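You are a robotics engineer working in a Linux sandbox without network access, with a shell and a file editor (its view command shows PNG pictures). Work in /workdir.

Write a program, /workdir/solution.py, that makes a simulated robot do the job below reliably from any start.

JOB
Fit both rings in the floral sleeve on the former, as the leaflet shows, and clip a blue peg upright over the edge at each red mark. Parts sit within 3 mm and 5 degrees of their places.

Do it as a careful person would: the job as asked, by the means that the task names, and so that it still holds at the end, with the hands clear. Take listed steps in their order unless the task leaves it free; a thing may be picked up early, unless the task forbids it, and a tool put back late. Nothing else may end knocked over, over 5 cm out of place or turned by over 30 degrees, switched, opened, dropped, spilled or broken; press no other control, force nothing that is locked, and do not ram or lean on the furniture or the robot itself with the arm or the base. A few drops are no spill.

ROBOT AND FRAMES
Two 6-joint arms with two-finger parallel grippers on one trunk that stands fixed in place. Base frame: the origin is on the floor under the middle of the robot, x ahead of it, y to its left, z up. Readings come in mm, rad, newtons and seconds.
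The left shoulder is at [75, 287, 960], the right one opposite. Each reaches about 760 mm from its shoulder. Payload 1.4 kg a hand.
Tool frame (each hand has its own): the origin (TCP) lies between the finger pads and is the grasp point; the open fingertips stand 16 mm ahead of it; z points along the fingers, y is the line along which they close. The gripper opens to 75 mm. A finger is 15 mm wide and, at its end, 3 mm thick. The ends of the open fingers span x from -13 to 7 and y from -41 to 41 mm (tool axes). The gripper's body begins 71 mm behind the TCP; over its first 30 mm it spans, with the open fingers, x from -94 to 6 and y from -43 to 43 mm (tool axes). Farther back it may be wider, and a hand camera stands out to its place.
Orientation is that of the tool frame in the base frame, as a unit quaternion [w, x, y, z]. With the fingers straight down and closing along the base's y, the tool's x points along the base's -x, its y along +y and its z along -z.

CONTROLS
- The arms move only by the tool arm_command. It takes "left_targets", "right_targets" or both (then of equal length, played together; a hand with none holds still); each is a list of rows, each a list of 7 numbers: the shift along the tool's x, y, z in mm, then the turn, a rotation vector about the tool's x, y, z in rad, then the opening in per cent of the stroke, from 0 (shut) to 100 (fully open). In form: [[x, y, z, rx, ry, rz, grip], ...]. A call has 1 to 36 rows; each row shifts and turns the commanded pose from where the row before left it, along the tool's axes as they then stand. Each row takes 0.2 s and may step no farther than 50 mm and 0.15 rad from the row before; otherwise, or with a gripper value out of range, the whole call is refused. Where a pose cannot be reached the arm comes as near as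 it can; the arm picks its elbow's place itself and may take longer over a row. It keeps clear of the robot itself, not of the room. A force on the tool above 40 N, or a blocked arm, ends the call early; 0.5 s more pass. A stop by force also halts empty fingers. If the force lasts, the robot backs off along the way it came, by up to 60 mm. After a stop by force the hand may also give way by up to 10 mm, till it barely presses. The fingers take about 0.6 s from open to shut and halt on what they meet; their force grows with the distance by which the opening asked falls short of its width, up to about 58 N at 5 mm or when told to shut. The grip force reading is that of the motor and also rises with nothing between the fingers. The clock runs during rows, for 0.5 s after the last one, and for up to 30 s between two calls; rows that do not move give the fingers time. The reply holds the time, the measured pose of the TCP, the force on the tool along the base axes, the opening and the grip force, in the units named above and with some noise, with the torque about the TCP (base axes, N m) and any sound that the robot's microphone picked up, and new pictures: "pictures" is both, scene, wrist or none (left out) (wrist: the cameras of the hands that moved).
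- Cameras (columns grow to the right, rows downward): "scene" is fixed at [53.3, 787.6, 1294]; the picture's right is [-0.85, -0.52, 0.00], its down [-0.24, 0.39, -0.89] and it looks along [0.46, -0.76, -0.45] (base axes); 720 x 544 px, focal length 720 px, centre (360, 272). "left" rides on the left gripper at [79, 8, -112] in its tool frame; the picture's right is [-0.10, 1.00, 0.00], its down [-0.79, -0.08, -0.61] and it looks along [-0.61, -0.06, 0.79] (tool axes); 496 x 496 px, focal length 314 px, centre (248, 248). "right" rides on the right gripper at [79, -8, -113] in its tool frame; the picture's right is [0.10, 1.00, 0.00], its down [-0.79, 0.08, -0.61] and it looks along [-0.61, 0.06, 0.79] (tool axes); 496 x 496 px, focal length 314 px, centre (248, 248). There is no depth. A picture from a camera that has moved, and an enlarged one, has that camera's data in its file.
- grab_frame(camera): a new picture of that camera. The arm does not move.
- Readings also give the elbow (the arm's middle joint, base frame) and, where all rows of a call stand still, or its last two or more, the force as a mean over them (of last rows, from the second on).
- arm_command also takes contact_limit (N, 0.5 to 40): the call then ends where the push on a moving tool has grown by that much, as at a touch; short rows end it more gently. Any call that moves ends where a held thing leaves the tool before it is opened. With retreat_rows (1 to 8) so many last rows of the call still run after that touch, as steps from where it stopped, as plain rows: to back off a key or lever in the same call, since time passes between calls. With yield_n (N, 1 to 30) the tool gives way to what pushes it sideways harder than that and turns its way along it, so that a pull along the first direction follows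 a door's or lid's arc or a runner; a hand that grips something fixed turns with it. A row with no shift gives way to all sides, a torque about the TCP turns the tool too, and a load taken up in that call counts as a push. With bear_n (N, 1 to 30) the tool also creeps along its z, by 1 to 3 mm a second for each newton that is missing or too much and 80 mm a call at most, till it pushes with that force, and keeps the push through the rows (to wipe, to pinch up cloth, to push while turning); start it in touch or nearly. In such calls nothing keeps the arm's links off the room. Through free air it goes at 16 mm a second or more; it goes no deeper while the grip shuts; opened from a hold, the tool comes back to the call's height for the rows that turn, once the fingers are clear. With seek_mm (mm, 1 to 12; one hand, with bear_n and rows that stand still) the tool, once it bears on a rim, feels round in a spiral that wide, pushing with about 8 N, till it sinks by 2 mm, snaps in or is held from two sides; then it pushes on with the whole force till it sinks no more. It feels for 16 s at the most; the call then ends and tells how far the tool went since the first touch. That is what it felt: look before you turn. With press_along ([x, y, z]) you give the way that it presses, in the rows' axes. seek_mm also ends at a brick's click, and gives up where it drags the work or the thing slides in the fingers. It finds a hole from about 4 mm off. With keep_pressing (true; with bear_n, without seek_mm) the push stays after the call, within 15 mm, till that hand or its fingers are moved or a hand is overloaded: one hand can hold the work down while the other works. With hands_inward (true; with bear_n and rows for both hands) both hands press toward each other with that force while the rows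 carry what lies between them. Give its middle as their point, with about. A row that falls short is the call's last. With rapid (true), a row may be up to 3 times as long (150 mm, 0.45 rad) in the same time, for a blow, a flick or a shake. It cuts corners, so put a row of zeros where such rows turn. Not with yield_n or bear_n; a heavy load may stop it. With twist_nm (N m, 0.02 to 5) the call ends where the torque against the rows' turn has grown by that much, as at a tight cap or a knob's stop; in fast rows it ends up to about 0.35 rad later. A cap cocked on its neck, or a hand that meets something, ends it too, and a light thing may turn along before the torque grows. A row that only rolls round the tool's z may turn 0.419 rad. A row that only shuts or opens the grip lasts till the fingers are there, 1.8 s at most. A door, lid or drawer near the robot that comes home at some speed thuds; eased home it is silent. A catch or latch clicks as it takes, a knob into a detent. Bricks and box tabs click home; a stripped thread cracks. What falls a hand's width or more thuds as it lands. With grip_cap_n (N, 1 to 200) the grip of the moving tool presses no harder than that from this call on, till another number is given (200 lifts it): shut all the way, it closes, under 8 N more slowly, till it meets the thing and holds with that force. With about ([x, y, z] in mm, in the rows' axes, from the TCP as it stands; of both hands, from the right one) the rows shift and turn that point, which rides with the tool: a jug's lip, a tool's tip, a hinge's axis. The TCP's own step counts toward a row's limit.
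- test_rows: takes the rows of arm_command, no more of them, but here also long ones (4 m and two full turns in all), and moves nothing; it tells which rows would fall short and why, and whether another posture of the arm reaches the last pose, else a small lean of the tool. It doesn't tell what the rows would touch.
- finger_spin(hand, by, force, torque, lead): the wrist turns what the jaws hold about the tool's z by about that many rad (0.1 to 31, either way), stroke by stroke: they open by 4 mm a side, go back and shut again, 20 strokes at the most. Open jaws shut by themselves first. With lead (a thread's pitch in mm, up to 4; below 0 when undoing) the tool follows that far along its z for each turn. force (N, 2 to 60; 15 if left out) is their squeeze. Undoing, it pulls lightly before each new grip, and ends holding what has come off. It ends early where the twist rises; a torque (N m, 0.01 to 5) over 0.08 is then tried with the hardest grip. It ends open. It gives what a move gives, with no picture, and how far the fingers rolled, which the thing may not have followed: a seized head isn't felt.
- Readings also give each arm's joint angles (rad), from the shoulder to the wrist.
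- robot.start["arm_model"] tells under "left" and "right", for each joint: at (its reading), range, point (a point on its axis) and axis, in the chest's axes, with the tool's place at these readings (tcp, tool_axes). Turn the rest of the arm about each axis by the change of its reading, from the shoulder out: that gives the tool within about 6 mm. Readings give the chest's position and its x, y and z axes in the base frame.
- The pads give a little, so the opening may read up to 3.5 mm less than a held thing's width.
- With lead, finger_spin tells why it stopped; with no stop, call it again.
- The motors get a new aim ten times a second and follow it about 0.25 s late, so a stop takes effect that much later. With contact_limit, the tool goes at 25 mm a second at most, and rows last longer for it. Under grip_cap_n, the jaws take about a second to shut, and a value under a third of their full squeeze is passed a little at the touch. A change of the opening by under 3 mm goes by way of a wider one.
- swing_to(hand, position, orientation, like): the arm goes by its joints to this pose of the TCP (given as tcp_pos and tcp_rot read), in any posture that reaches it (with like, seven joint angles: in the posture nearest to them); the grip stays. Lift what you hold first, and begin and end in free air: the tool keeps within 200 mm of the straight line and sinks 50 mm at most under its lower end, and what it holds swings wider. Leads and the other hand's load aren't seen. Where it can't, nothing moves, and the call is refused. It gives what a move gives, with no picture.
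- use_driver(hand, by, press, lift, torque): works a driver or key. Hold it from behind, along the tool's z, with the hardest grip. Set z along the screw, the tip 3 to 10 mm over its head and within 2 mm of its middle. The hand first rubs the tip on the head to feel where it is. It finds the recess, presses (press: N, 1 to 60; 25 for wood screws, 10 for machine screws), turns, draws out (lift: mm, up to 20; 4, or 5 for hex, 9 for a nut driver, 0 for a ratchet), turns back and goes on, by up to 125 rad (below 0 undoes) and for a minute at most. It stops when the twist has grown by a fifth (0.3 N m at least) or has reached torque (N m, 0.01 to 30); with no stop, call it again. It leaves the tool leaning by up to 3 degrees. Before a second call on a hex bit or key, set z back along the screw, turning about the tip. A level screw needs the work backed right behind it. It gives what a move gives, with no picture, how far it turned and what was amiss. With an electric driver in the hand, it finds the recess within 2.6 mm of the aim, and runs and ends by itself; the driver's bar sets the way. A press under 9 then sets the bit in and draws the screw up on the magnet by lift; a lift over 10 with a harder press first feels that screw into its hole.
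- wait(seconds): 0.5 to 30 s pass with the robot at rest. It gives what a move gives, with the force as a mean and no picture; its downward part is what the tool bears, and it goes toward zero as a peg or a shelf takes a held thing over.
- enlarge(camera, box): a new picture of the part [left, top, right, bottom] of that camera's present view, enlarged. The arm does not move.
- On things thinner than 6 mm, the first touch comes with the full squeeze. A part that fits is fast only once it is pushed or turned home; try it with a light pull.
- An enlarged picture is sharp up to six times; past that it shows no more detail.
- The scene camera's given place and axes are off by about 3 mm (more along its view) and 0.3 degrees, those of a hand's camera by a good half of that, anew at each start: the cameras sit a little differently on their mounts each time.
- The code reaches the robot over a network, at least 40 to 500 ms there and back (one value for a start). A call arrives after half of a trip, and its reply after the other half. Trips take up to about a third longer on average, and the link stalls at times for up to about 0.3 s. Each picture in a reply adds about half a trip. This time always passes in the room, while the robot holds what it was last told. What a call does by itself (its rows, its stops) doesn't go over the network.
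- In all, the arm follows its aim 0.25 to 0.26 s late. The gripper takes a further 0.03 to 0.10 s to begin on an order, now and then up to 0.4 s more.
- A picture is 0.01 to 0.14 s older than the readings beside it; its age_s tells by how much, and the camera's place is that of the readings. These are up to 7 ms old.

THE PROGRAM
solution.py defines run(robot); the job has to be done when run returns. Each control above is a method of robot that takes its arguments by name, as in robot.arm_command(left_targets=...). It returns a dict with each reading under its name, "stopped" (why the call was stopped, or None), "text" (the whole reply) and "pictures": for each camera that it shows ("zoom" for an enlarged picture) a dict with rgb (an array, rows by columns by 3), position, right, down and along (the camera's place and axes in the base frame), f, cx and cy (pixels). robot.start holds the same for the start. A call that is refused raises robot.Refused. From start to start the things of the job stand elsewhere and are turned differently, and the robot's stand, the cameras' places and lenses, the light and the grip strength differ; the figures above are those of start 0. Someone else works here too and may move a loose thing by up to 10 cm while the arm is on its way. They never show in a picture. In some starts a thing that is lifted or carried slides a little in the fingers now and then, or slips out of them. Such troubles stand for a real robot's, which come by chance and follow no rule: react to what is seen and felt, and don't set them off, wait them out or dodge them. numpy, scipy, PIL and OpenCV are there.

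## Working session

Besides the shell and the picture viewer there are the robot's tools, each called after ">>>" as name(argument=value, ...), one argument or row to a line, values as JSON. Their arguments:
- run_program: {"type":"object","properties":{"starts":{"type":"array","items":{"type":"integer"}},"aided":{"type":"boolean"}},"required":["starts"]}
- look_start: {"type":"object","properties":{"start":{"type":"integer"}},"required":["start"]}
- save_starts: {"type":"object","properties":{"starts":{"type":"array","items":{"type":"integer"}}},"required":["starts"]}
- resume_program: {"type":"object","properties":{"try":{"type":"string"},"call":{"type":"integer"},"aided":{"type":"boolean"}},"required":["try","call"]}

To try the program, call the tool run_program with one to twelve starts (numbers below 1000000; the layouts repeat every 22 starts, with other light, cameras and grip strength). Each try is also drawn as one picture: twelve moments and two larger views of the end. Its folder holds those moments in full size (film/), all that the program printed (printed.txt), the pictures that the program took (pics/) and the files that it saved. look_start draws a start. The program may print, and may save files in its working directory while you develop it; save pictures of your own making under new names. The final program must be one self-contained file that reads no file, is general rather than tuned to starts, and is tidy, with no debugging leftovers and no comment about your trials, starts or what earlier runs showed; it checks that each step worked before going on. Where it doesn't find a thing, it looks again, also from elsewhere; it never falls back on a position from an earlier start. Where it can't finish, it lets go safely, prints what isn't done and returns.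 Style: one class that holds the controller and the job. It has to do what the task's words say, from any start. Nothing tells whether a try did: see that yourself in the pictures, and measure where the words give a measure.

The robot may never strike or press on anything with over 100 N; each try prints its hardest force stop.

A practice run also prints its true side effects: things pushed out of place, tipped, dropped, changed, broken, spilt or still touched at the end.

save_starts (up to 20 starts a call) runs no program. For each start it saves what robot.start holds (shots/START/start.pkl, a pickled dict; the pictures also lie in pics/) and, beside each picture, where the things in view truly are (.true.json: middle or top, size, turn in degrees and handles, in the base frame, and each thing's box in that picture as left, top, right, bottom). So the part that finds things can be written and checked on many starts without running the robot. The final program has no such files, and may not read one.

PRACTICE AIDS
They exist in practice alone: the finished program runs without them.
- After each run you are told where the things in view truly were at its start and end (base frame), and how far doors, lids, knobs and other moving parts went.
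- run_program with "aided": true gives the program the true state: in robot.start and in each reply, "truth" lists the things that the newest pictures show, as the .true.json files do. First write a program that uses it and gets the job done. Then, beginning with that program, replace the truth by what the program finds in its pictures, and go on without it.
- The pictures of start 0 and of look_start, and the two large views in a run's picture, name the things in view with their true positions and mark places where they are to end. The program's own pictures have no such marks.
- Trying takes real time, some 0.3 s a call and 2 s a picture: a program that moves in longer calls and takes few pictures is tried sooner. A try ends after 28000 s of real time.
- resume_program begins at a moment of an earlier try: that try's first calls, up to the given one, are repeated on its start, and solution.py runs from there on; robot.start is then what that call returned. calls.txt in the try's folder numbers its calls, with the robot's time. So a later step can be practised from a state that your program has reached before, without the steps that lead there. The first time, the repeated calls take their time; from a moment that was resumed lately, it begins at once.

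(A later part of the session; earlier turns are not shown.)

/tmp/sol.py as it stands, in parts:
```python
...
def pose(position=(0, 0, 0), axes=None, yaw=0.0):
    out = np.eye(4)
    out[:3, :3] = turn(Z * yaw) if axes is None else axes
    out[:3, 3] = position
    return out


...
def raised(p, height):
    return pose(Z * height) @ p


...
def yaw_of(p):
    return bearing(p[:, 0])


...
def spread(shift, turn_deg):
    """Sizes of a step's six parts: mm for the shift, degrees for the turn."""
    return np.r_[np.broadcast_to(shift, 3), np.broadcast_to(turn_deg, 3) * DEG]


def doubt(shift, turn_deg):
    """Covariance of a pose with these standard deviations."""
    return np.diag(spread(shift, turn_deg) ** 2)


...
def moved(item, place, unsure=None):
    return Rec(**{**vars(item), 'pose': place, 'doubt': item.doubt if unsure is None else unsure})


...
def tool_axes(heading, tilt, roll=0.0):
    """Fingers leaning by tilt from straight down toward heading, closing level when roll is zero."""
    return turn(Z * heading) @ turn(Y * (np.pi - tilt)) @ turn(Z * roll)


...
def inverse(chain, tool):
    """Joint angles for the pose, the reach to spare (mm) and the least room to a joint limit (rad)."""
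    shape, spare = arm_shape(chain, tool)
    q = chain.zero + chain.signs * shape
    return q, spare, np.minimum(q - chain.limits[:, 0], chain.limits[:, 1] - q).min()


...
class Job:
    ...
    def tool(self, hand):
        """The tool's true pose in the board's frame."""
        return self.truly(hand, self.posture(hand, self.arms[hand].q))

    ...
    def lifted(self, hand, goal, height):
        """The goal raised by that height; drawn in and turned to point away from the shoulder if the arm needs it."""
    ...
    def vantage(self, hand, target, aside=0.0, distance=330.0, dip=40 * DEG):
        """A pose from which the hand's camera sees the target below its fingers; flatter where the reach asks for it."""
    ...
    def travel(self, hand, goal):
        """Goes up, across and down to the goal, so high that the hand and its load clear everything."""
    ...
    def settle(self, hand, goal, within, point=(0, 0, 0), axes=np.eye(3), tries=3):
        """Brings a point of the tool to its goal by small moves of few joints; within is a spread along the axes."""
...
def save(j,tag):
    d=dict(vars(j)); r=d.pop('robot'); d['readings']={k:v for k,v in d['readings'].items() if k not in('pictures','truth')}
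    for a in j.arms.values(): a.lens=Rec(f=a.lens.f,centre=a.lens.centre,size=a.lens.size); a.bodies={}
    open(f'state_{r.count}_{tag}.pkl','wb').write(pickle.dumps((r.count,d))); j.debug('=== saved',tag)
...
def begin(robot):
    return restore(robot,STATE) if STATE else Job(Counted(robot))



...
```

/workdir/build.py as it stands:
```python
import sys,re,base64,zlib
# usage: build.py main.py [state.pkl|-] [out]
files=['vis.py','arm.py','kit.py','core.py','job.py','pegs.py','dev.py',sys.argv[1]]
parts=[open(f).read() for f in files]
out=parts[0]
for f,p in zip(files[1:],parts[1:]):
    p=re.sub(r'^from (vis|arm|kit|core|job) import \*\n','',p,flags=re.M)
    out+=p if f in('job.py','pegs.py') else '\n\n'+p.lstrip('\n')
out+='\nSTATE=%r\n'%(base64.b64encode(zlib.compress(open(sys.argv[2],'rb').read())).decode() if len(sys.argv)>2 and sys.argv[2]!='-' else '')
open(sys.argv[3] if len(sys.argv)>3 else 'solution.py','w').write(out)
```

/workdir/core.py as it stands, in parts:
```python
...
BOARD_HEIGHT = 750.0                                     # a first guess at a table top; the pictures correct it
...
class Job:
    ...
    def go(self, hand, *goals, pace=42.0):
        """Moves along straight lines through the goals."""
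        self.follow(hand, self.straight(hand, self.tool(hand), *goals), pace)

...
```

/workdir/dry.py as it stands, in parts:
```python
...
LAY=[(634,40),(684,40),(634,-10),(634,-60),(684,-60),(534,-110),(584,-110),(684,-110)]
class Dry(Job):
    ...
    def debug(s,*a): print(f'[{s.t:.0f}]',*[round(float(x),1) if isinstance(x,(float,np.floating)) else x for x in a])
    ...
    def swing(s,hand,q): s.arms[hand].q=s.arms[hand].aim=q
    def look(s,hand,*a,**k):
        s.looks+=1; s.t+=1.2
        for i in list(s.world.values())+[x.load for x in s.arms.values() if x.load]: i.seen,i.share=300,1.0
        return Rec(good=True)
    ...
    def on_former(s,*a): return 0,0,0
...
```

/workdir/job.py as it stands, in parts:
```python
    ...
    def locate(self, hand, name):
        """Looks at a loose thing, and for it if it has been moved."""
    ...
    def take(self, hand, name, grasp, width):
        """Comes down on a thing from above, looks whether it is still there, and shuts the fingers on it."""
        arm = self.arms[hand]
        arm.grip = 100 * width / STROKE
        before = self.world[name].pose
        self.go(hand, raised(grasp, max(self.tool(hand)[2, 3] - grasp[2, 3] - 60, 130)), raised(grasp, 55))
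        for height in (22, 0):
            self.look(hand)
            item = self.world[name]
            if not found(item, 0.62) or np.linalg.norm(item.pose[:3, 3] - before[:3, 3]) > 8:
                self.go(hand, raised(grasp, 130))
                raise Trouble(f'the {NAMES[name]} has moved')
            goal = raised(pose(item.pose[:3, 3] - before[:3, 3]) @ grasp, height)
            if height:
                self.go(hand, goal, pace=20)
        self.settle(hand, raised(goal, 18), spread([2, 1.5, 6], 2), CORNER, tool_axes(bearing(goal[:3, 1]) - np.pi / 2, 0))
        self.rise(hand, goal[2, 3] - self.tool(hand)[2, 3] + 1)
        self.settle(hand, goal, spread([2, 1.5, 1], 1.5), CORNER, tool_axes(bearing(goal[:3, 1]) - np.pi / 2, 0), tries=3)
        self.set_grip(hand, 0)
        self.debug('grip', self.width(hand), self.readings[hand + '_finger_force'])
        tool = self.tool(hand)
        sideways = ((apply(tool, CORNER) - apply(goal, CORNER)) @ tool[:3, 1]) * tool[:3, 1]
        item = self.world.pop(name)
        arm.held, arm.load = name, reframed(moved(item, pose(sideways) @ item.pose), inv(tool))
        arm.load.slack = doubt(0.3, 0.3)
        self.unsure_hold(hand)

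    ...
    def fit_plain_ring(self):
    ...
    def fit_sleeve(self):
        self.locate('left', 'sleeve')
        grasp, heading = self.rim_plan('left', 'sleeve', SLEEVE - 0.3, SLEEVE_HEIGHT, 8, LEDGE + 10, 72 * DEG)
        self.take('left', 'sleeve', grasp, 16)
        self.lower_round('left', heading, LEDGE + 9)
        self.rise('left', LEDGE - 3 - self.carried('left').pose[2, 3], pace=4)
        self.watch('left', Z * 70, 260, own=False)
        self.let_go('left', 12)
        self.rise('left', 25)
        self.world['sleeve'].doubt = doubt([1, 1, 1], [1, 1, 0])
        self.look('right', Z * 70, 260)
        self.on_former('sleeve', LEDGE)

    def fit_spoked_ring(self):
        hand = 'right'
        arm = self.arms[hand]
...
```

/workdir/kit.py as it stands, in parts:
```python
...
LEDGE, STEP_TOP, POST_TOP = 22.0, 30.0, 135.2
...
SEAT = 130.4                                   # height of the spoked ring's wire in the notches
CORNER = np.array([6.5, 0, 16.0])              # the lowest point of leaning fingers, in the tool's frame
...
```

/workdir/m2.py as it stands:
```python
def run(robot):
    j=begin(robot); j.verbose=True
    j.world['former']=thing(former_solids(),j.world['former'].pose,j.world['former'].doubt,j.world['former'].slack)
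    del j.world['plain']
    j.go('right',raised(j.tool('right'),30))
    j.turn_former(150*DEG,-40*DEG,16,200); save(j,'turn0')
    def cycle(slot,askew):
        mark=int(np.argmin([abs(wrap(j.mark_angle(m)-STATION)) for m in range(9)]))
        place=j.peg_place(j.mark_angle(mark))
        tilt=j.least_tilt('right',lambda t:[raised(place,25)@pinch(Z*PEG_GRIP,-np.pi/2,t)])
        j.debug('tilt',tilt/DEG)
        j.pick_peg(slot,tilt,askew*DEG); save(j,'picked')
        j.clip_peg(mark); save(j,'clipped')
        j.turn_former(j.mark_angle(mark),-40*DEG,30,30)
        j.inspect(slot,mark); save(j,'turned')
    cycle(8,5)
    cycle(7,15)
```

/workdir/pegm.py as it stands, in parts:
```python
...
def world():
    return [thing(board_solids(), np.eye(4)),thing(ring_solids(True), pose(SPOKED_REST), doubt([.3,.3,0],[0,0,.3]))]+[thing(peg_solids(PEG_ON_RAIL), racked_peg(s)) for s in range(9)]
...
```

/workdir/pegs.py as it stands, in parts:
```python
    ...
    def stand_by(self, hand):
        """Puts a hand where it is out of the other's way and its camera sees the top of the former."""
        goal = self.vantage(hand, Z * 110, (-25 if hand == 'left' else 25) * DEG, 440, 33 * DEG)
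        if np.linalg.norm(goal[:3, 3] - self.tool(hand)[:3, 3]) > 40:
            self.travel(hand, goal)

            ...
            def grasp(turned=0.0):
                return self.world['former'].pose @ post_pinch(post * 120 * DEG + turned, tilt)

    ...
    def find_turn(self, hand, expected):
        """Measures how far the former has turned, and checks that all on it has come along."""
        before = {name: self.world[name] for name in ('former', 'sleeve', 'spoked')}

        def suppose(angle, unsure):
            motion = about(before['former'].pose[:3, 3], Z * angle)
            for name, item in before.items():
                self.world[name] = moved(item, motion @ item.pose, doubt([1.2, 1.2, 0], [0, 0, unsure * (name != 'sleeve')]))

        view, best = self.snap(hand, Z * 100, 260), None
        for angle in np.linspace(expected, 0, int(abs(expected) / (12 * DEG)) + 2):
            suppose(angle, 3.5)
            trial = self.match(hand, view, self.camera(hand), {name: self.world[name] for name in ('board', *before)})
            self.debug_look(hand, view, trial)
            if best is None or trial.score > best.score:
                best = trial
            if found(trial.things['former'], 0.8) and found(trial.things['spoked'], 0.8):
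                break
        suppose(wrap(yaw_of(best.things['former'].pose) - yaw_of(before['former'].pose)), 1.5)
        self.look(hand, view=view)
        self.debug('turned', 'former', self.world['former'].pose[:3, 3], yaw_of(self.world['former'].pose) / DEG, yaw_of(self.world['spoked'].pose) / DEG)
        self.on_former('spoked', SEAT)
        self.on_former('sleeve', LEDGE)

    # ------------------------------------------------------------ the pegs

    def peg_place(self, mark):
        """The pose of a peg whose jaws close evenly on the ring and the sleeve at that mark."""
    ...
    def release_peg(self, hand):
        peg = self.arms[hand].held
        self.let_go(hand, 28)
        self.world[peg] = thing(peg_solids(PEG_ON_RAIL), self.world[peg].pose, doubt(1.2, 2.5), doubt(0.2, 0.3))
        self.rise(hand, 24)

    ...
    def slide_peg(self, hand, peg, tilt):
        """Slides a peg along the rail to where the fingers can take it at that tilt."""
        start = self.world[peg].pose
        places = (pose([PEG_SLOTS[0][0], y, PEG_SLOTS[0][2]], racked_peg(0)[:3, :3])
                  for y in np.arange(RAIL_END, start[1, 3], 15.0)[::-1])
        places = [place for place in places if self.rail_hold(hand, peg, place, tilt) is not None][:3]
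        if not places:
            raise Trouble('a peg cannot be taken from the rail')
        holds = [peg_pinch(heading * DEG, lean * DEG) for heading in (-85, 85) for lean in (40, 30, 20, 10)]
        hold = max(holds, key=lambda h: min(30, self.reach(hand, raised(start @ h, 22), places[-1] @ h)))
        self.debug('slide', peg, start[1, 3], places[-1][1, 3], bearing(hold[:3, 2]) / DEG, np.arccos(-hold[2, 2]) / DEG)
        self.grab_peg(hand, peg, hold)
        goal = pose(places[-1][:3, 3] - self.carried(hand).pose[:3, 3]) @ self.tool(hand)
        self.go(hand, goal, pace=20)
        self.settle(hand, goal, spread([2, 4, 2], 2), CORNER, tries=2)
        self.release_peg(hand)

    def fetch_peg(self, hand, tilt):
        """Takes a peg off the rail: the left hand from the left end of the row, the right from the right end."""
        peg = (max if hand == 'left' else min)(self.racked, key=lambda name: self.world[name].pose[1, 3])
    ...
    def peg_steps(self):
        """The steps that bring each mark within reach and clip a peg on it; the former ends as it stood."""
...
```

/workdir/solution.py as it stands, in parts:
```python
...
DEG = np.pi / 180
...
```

```bash
cd /workdir && python3 - <<'E'
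s=open('pegs.py').read()
s=s.replace("""        goal = self.vantage(hand, Z * 110, (-25 if hand == 'left' else 25) * DEG, 440, 33 * DEG)
""","""        aside, distance = (-25, 440) if hand == 'left' else (45, 500)
        goal = self.vantage(hand, Z * 110, aside * DEG, distance, 33 * DEG)
""")
s=s.replace("""        self.settle(hand, goal, spread([2, 4, 2], 2), CORNER, tries=2)
        self.release_peg(hand)
""","""        self.settle(hand, goal, spread([2, 4, 2], 2), CORNER, tries=2)
        self.release_peg(hand)
        place = pose([places[-1][0, 3], *self.world[peg].pose[1:3, 3]], places[-1][:3, :3])
        self.world[peg] = moved(self.world[peg], place, doubt([0.3, 2, 1.5], [3, 0.5, 0.5]))
""")
open('pegs.py','w').write(s)
s=open('job.py').read()
s=s.replace("""        self.go(hand, raised(grasp, max(self.tool(hand)[2, 3] - grasp[2, 3] - 60, 130)), raised(grasp, 55))
""","""        self.travel(hand, raised(grasp, 55))
""")
s=s.replace("""                self.go(hand, raised(grasp, 130))
""","""                self.go(hand, self.lifted(hand, grasp, 130))
""")
s=s.replace("""        self.look('right', Z * 70, 260)
        self.on_former('sleeve', LEDGE)
""","""        self.look('right', Z * 70, 260)
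        self.on_former('sleeve', LEDGE)
        del self.world['plain']
        self.world['sleeve'].slack = doubt([0.4, 0.4, 0.1], [0.1, 0.1, 0])
""")
s=s.replace("""        self.on_former('spoked', SEAT)
        self.on_former('sleeve', LEDGE)
""","""        self.on_former('spoked', SEAT)
        self.on_former('sleeve', LEDGE)
        ring = self.world['spoked']
        thirds = round((yaw_of(self.world['former'].pose) - yaw_of(ring.pose)) / (120 * DEG))
        ring.pose, ring.slack = ring.pose @ pose(yaw=120 * DEG * thirds), doubt(0.3, 0.3)
""")
open('job.py','w').write(s)
open('m2.py','w').write('''def run(robot):
    j=begin(robot)
    def steps():
        for step in ('survey','fit_plain_ring','fit_sleeve','fit_spoked_ring'):
            yield getattr(j,step),
        yield from j.peg_steps()
    for step,*args in steps():
        j.debug('#####',step.__name__,*args)
        step(*args); save(j,step.__name__)
''')
E
cat > dry1.py <<'E'
from dry import *
for lay in [LAY[int(k)] for k in sys.argv[1]]:
    print('=========',lay); j=Dry(lay); t0=time.process_time()
    for h,y,hd in (('left',330,0),('right',-300,10)):
        j.swing(h,inverse(j.arms[h].chain,pose([330, y, BOARD_HEIGHT + 280], tool_axes(hd * DEG, 15 * DEG)))[0])
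    try:
        j.go('left', j.vantage('left', np.array([-40, 0, 40.0]), 0, 480)); j.locate('left','sleeve')
        j.fit_plain_ring(); j.fit_sleeve(); j.fit_spoked_ring()
    except Trouble as e: print('TROUBLE',e)
    print('time',j.t,'looks',j.looks,'calls',j.robot.count,'cpu',time.process_time()-t0)
E
OMP_NUM_THREADS=1 python3 dry1.py 01234567 | grep -v "lower\b.*\[\|grip\|placed" | cut -c1-150
```

```text
========= (634, 40)
[11] plan plain 34.0 -59.4 6 34.0
[18] NEAR left [11, 9] fit_plain_ring take rise
[28] NEAR left [19, 16, 13, 10, 6] fit_plain_ring lower_round go
[36] NEAR left [7, 11, 14, 30] <module> fit_plain_ring go
[43] plan sleeve 38.0 -59.4 6 38.0
[50] NEAR left [8, 7] fit_sleeve take rise
[53] NEAR left [8, 16, 19] fit_sleeve lower_round rise
[67] NEAR left [3, 3, 1, -2] <module> fit_sleeve rise
[71] NEAR left [6, 7, 12] <module> fit_sleeve rise
[81] hold 49.0 4.9
[87] NEAR right [7, 3] fit_spoked_ring take rise
[99] NEAR right [7, 4, 2, 0] <module> fit_spoked_ring rise
[103] NEAR right [6, 9, 15] <module> fit_spoked_ring rise
time 105.9 looks 30 calls 39 cpu 4.752222327
========= (684, 40)
[11] plan plain 46.0 -57.6 6 46.0
[18] NEAR left [11, 9] fit_plain_ring take rise
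[44] plan sleeve 50.0 -52.6 6 50.0
[51] NEAR left [8, 7] fit_sleeve take rise
[55] NEAR left [8, 16, 19] fit_sleeve lower_round rise
[68] NEAR left [4, 3, 1, -2] <module> fit_sleeve rise
[72] NEAR left [6, 7, 13] <module> fit_sleeve rise
[82] hold 60.0 1.7
[82] NEAR right [30, 30, 30, 30, 30, 30, 30, 30, 30, 24, 8, 7] fit_spoked_ring take travel
[89] NEAR right [7, 3] fit_spoked_ring take rise
[91] NEAR right [7, 7, 7] <module> fit_spoked_ring rise
[93] NEAR right [7, 8, 30, 30, 30, 30, 30, 30, 30, 30, 17] <module> fit_spoked_ring go
[101] NEAR right [7, 4, 1, 0] <module> fit_spoked_ring rise
[105] NEAR right [6, 9, 17] <module> fit_spoked_ring rise
time 107.40000000000002 looks 30 calls 40 cpu 5.015529777
========= (634, -10)
[11] plan plain 40.0 -63.4 6 40.0
[18] NEAR left [11, 9] fit_plain_ring take rise
[28] NEAR left [19, 17, 16, 14, 10] fit_plain_ring lower_round go
[43] plan sleeve 44.0 -63.4 6 44.0
[50] NEAR left [8, 7] fit_sleeve take rise
[53] NEAR left [8, 16, 19] fit_sleeve lower_round rise
[67] NEAR left [3, 3, 1, -2] <module> fit_sleeve rise
[71] NEAR left [6, 8, 14] <module> fit_sleeve rise
[81] hold 44.0 3.8
[88] NEAR right [6, 4] fit_spoked_ring take rise
[90] NEAR right [6, 6, 6] <module> fit_spoked_ring rise
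[99] NEAR right [7, 4, 2, 0] <module> fit_spoked_ring rise
[103] NEAR right [6, 9, 16] <module> fit_spoked_ring rise
time 106.1 looks 30 calls 39 cpu 4.579498005000001
========= (634, -60)
[12] plan plain 46.0 -67.1 6 46.0
[19] NEAR left [11, 9] fit_plain_ring take rise
[45] plan sleeve 52.0 -67.1 6 52.0
[51] NEAR left [8, 7] fit_sleeve take rise
[55] NEAR left [8, 16, 19] fit_sleeve lower_round rise
[69] NEAR left [4, 3, 1, -2] <module> fit_sleeve rise
[73] NEAR left [6, 7, 14] <module> fit_sleeve rise
[82] hold 40.0 3.7
[89] NEAR right [3, 4] fit_spoked_ring take rise
[92] NEAR right [4, 3, 3] <module> fit_spoked_ring rise
[101] NEAR right [7, 4, 1, 0] <module> fit_spoked_ring rise
[105] NEAR right [6, 9, 16] <module> fit_spoked_ring rise
time 107.80000000000001 looks 30 calls 40 cpu 4.442922422999999
========= (684, -60)
[11] plan plain 60.0 -65.0 6 58.0
[18] NEAR left [10, 9] fit_plain_ring take rise
[45] plan sleeve 64.0 -65.0 6 64.0
[51] NEAR left [7, 6] fit_sleeve take rise
[55] NEAR left [8, 16, 19] fit_sleeve lower_round rise
[69] NEAR left [3, 3, 1, -2] <module> fit_sleeve rise
[73] NEAR left [5, 8, 13] <module> fit_sleeve rise
[82] hold 50.0 2.6
[82] NEAR right [30, 30, 30, 30, 30, 30, 30, 30, 30, 30, 15, 3] fit_spoked_ring take travel
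[89] NEAR right [3, 3] fit_spoked_ring take rise
[92] NEAR right [3, 3, 3] <module> fit_spoked_ring rise
[93] NEAR right [3, 30, 30, 30, 30, 30, 30, 30, 30, 30, 17] <module> fit_spoked_ring go
[101] NEAR right [8, 5, 3, 1, -1] <module> fit_spoked_ring rise
[106] NEAR right [6, 8, 16] <module> fit_spoked_ring rise
time 108.20000000000003 looks 30 calls 40 cpu 4.914479516
========= (534, -110)
[11] plan plain 32.0 -75.9 6 32.0
[18] NEAR left [10, 8] fit_plain_ring take rise
[28] NEAR left [20, 20, 20, 10, 7] fit_plain_ring lower_round go
[36] NEAR left [8, 22, 27, 30] <module> fit_plain_ring go
[43] plan sleeve 38.0 -75.9 6 38.0
[49] NEAR left [8, 7] fit_sleeve take rise
[53] NEAR left [8, 16, 19] fit_sleeve lower_round rise
[67] NEAR left [3, 3, 1, -2] <module> fit_sleeve rise
[71] NEAR left [6, 8, 14] <module> fit_sleeve rise
[81] hold 25.0 4.2
[88] NEAR right [7, 5] fit_spoked_ring take rise
[99] NEAR right [8, 6, 3, 1, 0] <module> fit_spoked_ring rise
[104] NEAR right [6, 10, 17] <module> fit_spoked_ring rise
time 106.30000000000001 looks 30 calls 39 cpu 3.9922001479999984
========= (584, -110)
[11] plan plain 42.0 -73.1 6 42.0
[18] NEAR left [11, 9] fit_plain_ring take rise
[28] NEAR left [19, 19, 19, 10, 8] fit_plain_ring lower_round go
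[36] NEAR left [8, 22, 25, 30] <module> fit_plain_ring go
[43] plan sleeve 48.0 -73.1 6 48.0
[50] NEAR left [8, 6] fit_sleeve take rise
[53] NEAR left [8, 16, 19] fit_sleeve lower_round rise
[67] NEAR left [4, 3, 1, -2] <module> fit_sleeve rise
[71] NEAR left [6, 8, 13] <module> fit_sleeve rise
[81] hold 26.0 4.2
[88] NEAR right [7, 5] fit_spoked_ring take rise
[100] NEAR right [8, 5, 3, 1, 0] <module> fit_spoked_ring rise
[104] UNREACH right [2.74 0.35] <module> fit_spoked_ring rise
[104] NEAR right [6, 10, 16] <module> fit_spoked_ring rise
time 106.5 looks 30 calls 39 cpu 4.0835786090000035
========= (684, -110)
[12] plan plain 74.0 -63.3 6 58.0
[19] NEAR left [10, 8] fit_plain_ring take rise
[45] plan sleeve 76.0 -63.3 6 72.0
[52] NEAR left [6, 5] fit_sleeve take rise
[55] NEAR left [8, 16, 19] fit_sleeve lower_round rise
[69] NEAR left [3, 3, 1, -2] <module> fit_sleeve rise
[73] NEAR left [4, 8, 14] <module> fit_sleeve rise
[83] hold 46.0 1.3
[83] NEAR right [30, 30, 30, 30, 30, 30, 30, 30, 30, 26, 8] fit_spoked_ring take travel
[90] NEAR right [1, 1] fit_spoked_ring take rise
[92] NEAR right [1, 1, 1] <module> fit_spoked_ring rise
[102] NEAR right [7, 4, 2, 0] <module> fit_spoked_ring rise
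[106] NEAR right [6, 9, 16] <module> fit_spoked_ring rise
time 108.20000000000002 looks 30 calls 40 cpu 5.067737665999999
```

```bash
cd /workdir && python3 build.py m2.py -
```

```text
(no output)
```

>>> run_program(
  starts=[4,0],
)

```text
start 4: the program ran to its end; ended at 914 s after 569 calls; force stops 0; side effects: none; picture: runs/018_start4/film.png
truly, at the start (base frame, mm): plain ring middle [529.0, 285.0, 767.0], turned -90.0 degrees; floral sleeve middle [634.0, 130.0, 807.0], turned -90.0 degrees; spoked ring middle [629.0, -300.0, 773.0], turned -90.0 degrees; blue peg middle [462.0, -196.0, 806.0], turned 0.0 degrees; blue peg middle [462.0, -227.0, 806.0], turned 0.0 degrees; blue peg middle [462.0, -258.0, 806.0], turned 0.0 degrees; blue peg middle [462.0, -289.0, 806.0], turned 0.0 degrees; blue peg middle [462.0, -382.0, 806.0], turned 0.0 degrees; blue peg middle [462.0, -413.0, 806.0], turned 0.0 degrees; blue peg middle [462.0, -444.0, 806.0], turned 0.0 degrees; blue peg lever middle [454.0, -444.0, 803.0], turned to 9.7 degrees (shut 0.0, open 15.0); blue peg lever middle [454.0, -413.0, 803.0], turned to 9.7 degrees (shut 0.0, open 15.0); blue peg lever middle [454.0, -382.0, 803.0], turned to 9.7 degrees (shut 0.0, open 15.0); blue peg lever middle [454.0, -351.0, 803.0], turned to 9.7 degrees (shut 0.0, open 15.0); blue peg lever middle [454.0, -196.0, 803.0], turned to 9.7 degrees (shut 0.0, open 15.0); blue peg lever middle [454.0, -320.0, 803.0], turned to 9.7 degrees (shut 0.0, open 15.0)
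truly, at the end (base frame, mm): plain ring middle [634.0, -59.0, 775.0], turned -147.0 degrees; floral sleeve middle [632.0, -58.0, 834.0], turned -131.0 degrees; spoked ring middle [634.0, -59.0, 889.0], turned -91.0 degrees; blue peg middle [576.0, -7.0, 907.0], turned 80.0 degrees; blue peg middle [621.0, 18.0, 907.0], turned 94.0 degrees; blue peg middle [675.0, 7.0, 908.0], turned 0.0 degrees; blue peg middle [708.0, -36.0, 909.0], turned -105.0 degrees; blue peg middle [706.0, -89.0, 909.0], turned -145.0 degrees; blue peg middle [671.0, -128.0, 907.0], turned -178.0 degrees; blue peg middle [620.0, -136.0, 908.0], turned 160.0 degrees; blue peg middle [573.0, -108.0, 912.0], turned 135.0 degrees; blue peg middle [769.0, -86.0, 745.0], turned -107.0 degrees; blue peg lever middle [582.0, -12.0, 904.0], turned to 12.4 degrees (shut 0.0, open 15.0); blue peg lever middle [622.0, 10.0, 904.0], turned to 11.9 degrees (shut 0.0, open 15.0); blue peg lever middle [579.0, -103.0, 910.0], turned to 9.5 degrees (shut 0.0, open 15.0); blue peg lever middle [671.0, 0.0, 905.0], turned to 10.7 degrees (shut 0.0, open 15.0)
truly, parts that move: blue peg lever turns from 0 (shut) to 15 (open) degrees: 9.7 at the start, 9.5 to 15 on the way, 15 at the end; blue peg lever turns from 0 (shut) to 15 (open) degrees: 9.7 at the start, 9.5 to 9.7 on the way, 9.5 at the end; blue peg lever turns from 0 (shut) to 15 (open) degrees: 9.7 at the start, 9.5 to 9.7 on the way, 9.5 at the end; blue peg lever turns from 0 (shut) to 15 (open) degrees: 9.7 at the start, 9.5 to 9.7 on the way, 9.5 at the end; blue peg lever turns from 0 (shut) to 15 (open) degrees: 9.7 at the start, 9.5 to 9.7 on the way, 9.5 at the end; blue peg lever turns from 0 (shut) to 15 (open) degrees: 9.7 at the start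, 9.6 to 9.7 on the way, 9.6 at the end; blue peg lever turns from 0 (shut) to 15 (open) degrees: 9.7 at the start, 9.6 to 9.7 on the way, 9.6 at the end; blue peg lever turns from 0 (shut) to 15 (open) degrees: 9.7 at the start, 9.6 to 9.7 on the way, 9.6 at the end

start 0: the program ran to its end; ended at 830 s after 544 calls; force stops 0; side effects: none; picture: runs/018_start0/film.png
truly, at the start (base frame, mm): plain ring middle [529.0, 385.0, 767.0], turned -90.0 degrees; floral sleeve middle [634.0, 230.0, 807.0], turned -90.0 degrees; spoked ring middle [629.0, -200.0, 773.0], turned -90.0 degrees; blue peg middle [462.0, -96.0, 806.0], turned 0.0 degrees; blue peg middle [462.0, -127.0, 806.0], turned 0.0 degrees; blue peg middle [462.0, -158.0, 806.0], turned 0.0 degrees; blue peg middle [462.0, -189.0, 806.0], turned 0.0 degrees; blue peg middle [462.0, -220.0, 806.0], turned 0.0 degrees; blue peg middle [462.0, -251.0, 806.0], turned 0.0 degrees; blue peg middle [462.0, -282.0, 806.0], turned 0.0 degrees; blue peg middle [462.0, -313.0, 806.0], turned 0.0 degrees; blue peg middle [462.0, -344.0, 806.0], turned 0.0 degrees; blue peg lever middle [454.0, -344.0, 803.0], turned to 9.7 degrees (shut 0.0, open 15.0); blue peg lever middle [454.0, -313.0, 803.0], turned to 9.7 degrees (shut 0.0, open 15.0); blue peg lever middle [454.0, -282.0, 803.0], turned to 9.7 degrees (shut 0.0, open 15.0); blue peg lever middle [454.0, -251.0, 803.0], turned to 9.7 degrees (shut 0.0, open 15.0)
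truly, at the end (base frame, mm): plain ring middle [634.0, 41.0, 775.0], turned -150.0 degrees; floral sleeve middle [635.0, 42.0, 836.0], turned -131.0 degrees; spoked ring middle [635.0, 41.0, 888.0], turned -91.0 degrees; blue peg middle [574.0, -9.0, 911.0], turned -15.0 degrees; blue peg middle [707.0, 14.0, 913.0], turned 82.0 degrees; blue peg middle [621.0, 118.0, 910.0], turned 98.0 degrees; blue peg middle [576.0, 93.0, 907.0], turned 66.0 degrees; blue peg middle [674.0, 108.0, 911.0], turned 37.0 degrees; blue peg middle [708.0, 66.0, 913.0], turned 27.0 degrees; blue peg middle [673.0, -27.0, 909.0], turned 57.0 degrees; blue peg middle [620.0, -36.0, 911.0], turned 44.0 degrees; blue peg middle [556.0, 41.0, 913.0], turned 38.0 degrees; blue peg lever middle [582.0, 88.0, 904.0], turned to 11.9 degrees (shut 0.0, open 15.0); blue peg lever middle [563.0, 40.0, 910.0], turned to 9.4 degrees (shut 0.0, open 15.0); blue peg lever middle [622.0, 110.0, 907.0], turned to 10.7 degrees (shut 0.0, open 15.0); blue peg lever middle [580.0, -5.0, 909.0], turned to 9.2 degrees (shut 0.0, open 15.0)
truly, parts that move: blue peg lever turns from 0 (shut) to 15 (open) degrees: 9.7 at the start, 9.7 to 15 on the way, 15 at the end; blue peg lever turns from 0 (shut) to 15 (open) degrees: 9.7 at the start, 9.7 to 9.7 on the way, 9.7 at the end; blue peg lever turns from 0 (shut) to 15 (open) degrees: 9.7 at the start, 9.7 to 9.7 on the way, 9.7 at the end; blue peg lever turns from 0 (shut) to 15 (open) degrees: 9.7 at the start, 9.7 to 9.7 on the way, 9.7 at the end; blue peg lever turns from 0 (shut) to 15 (open) degrees: 9.7 at the start, 9.5 to 9.7 on the way, 9.5 at the end; blue peg lever turns from 0 (shut) to 15 (open) degrees: 9.7 at the start, 9.5 to 9.7 on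 the way, 9.5 at the end; blue peg lever turns from 0 (shut) to 15 (open) degrees: 9.7 at the start, 9.5 to 9.7 on the way, 9.5 at the end; blue peg lever turns from 0 (shut) to 15 (open) degrees: 9.7 at the start, 9.5 to 9.7 on the way, 9.5 at the end
```

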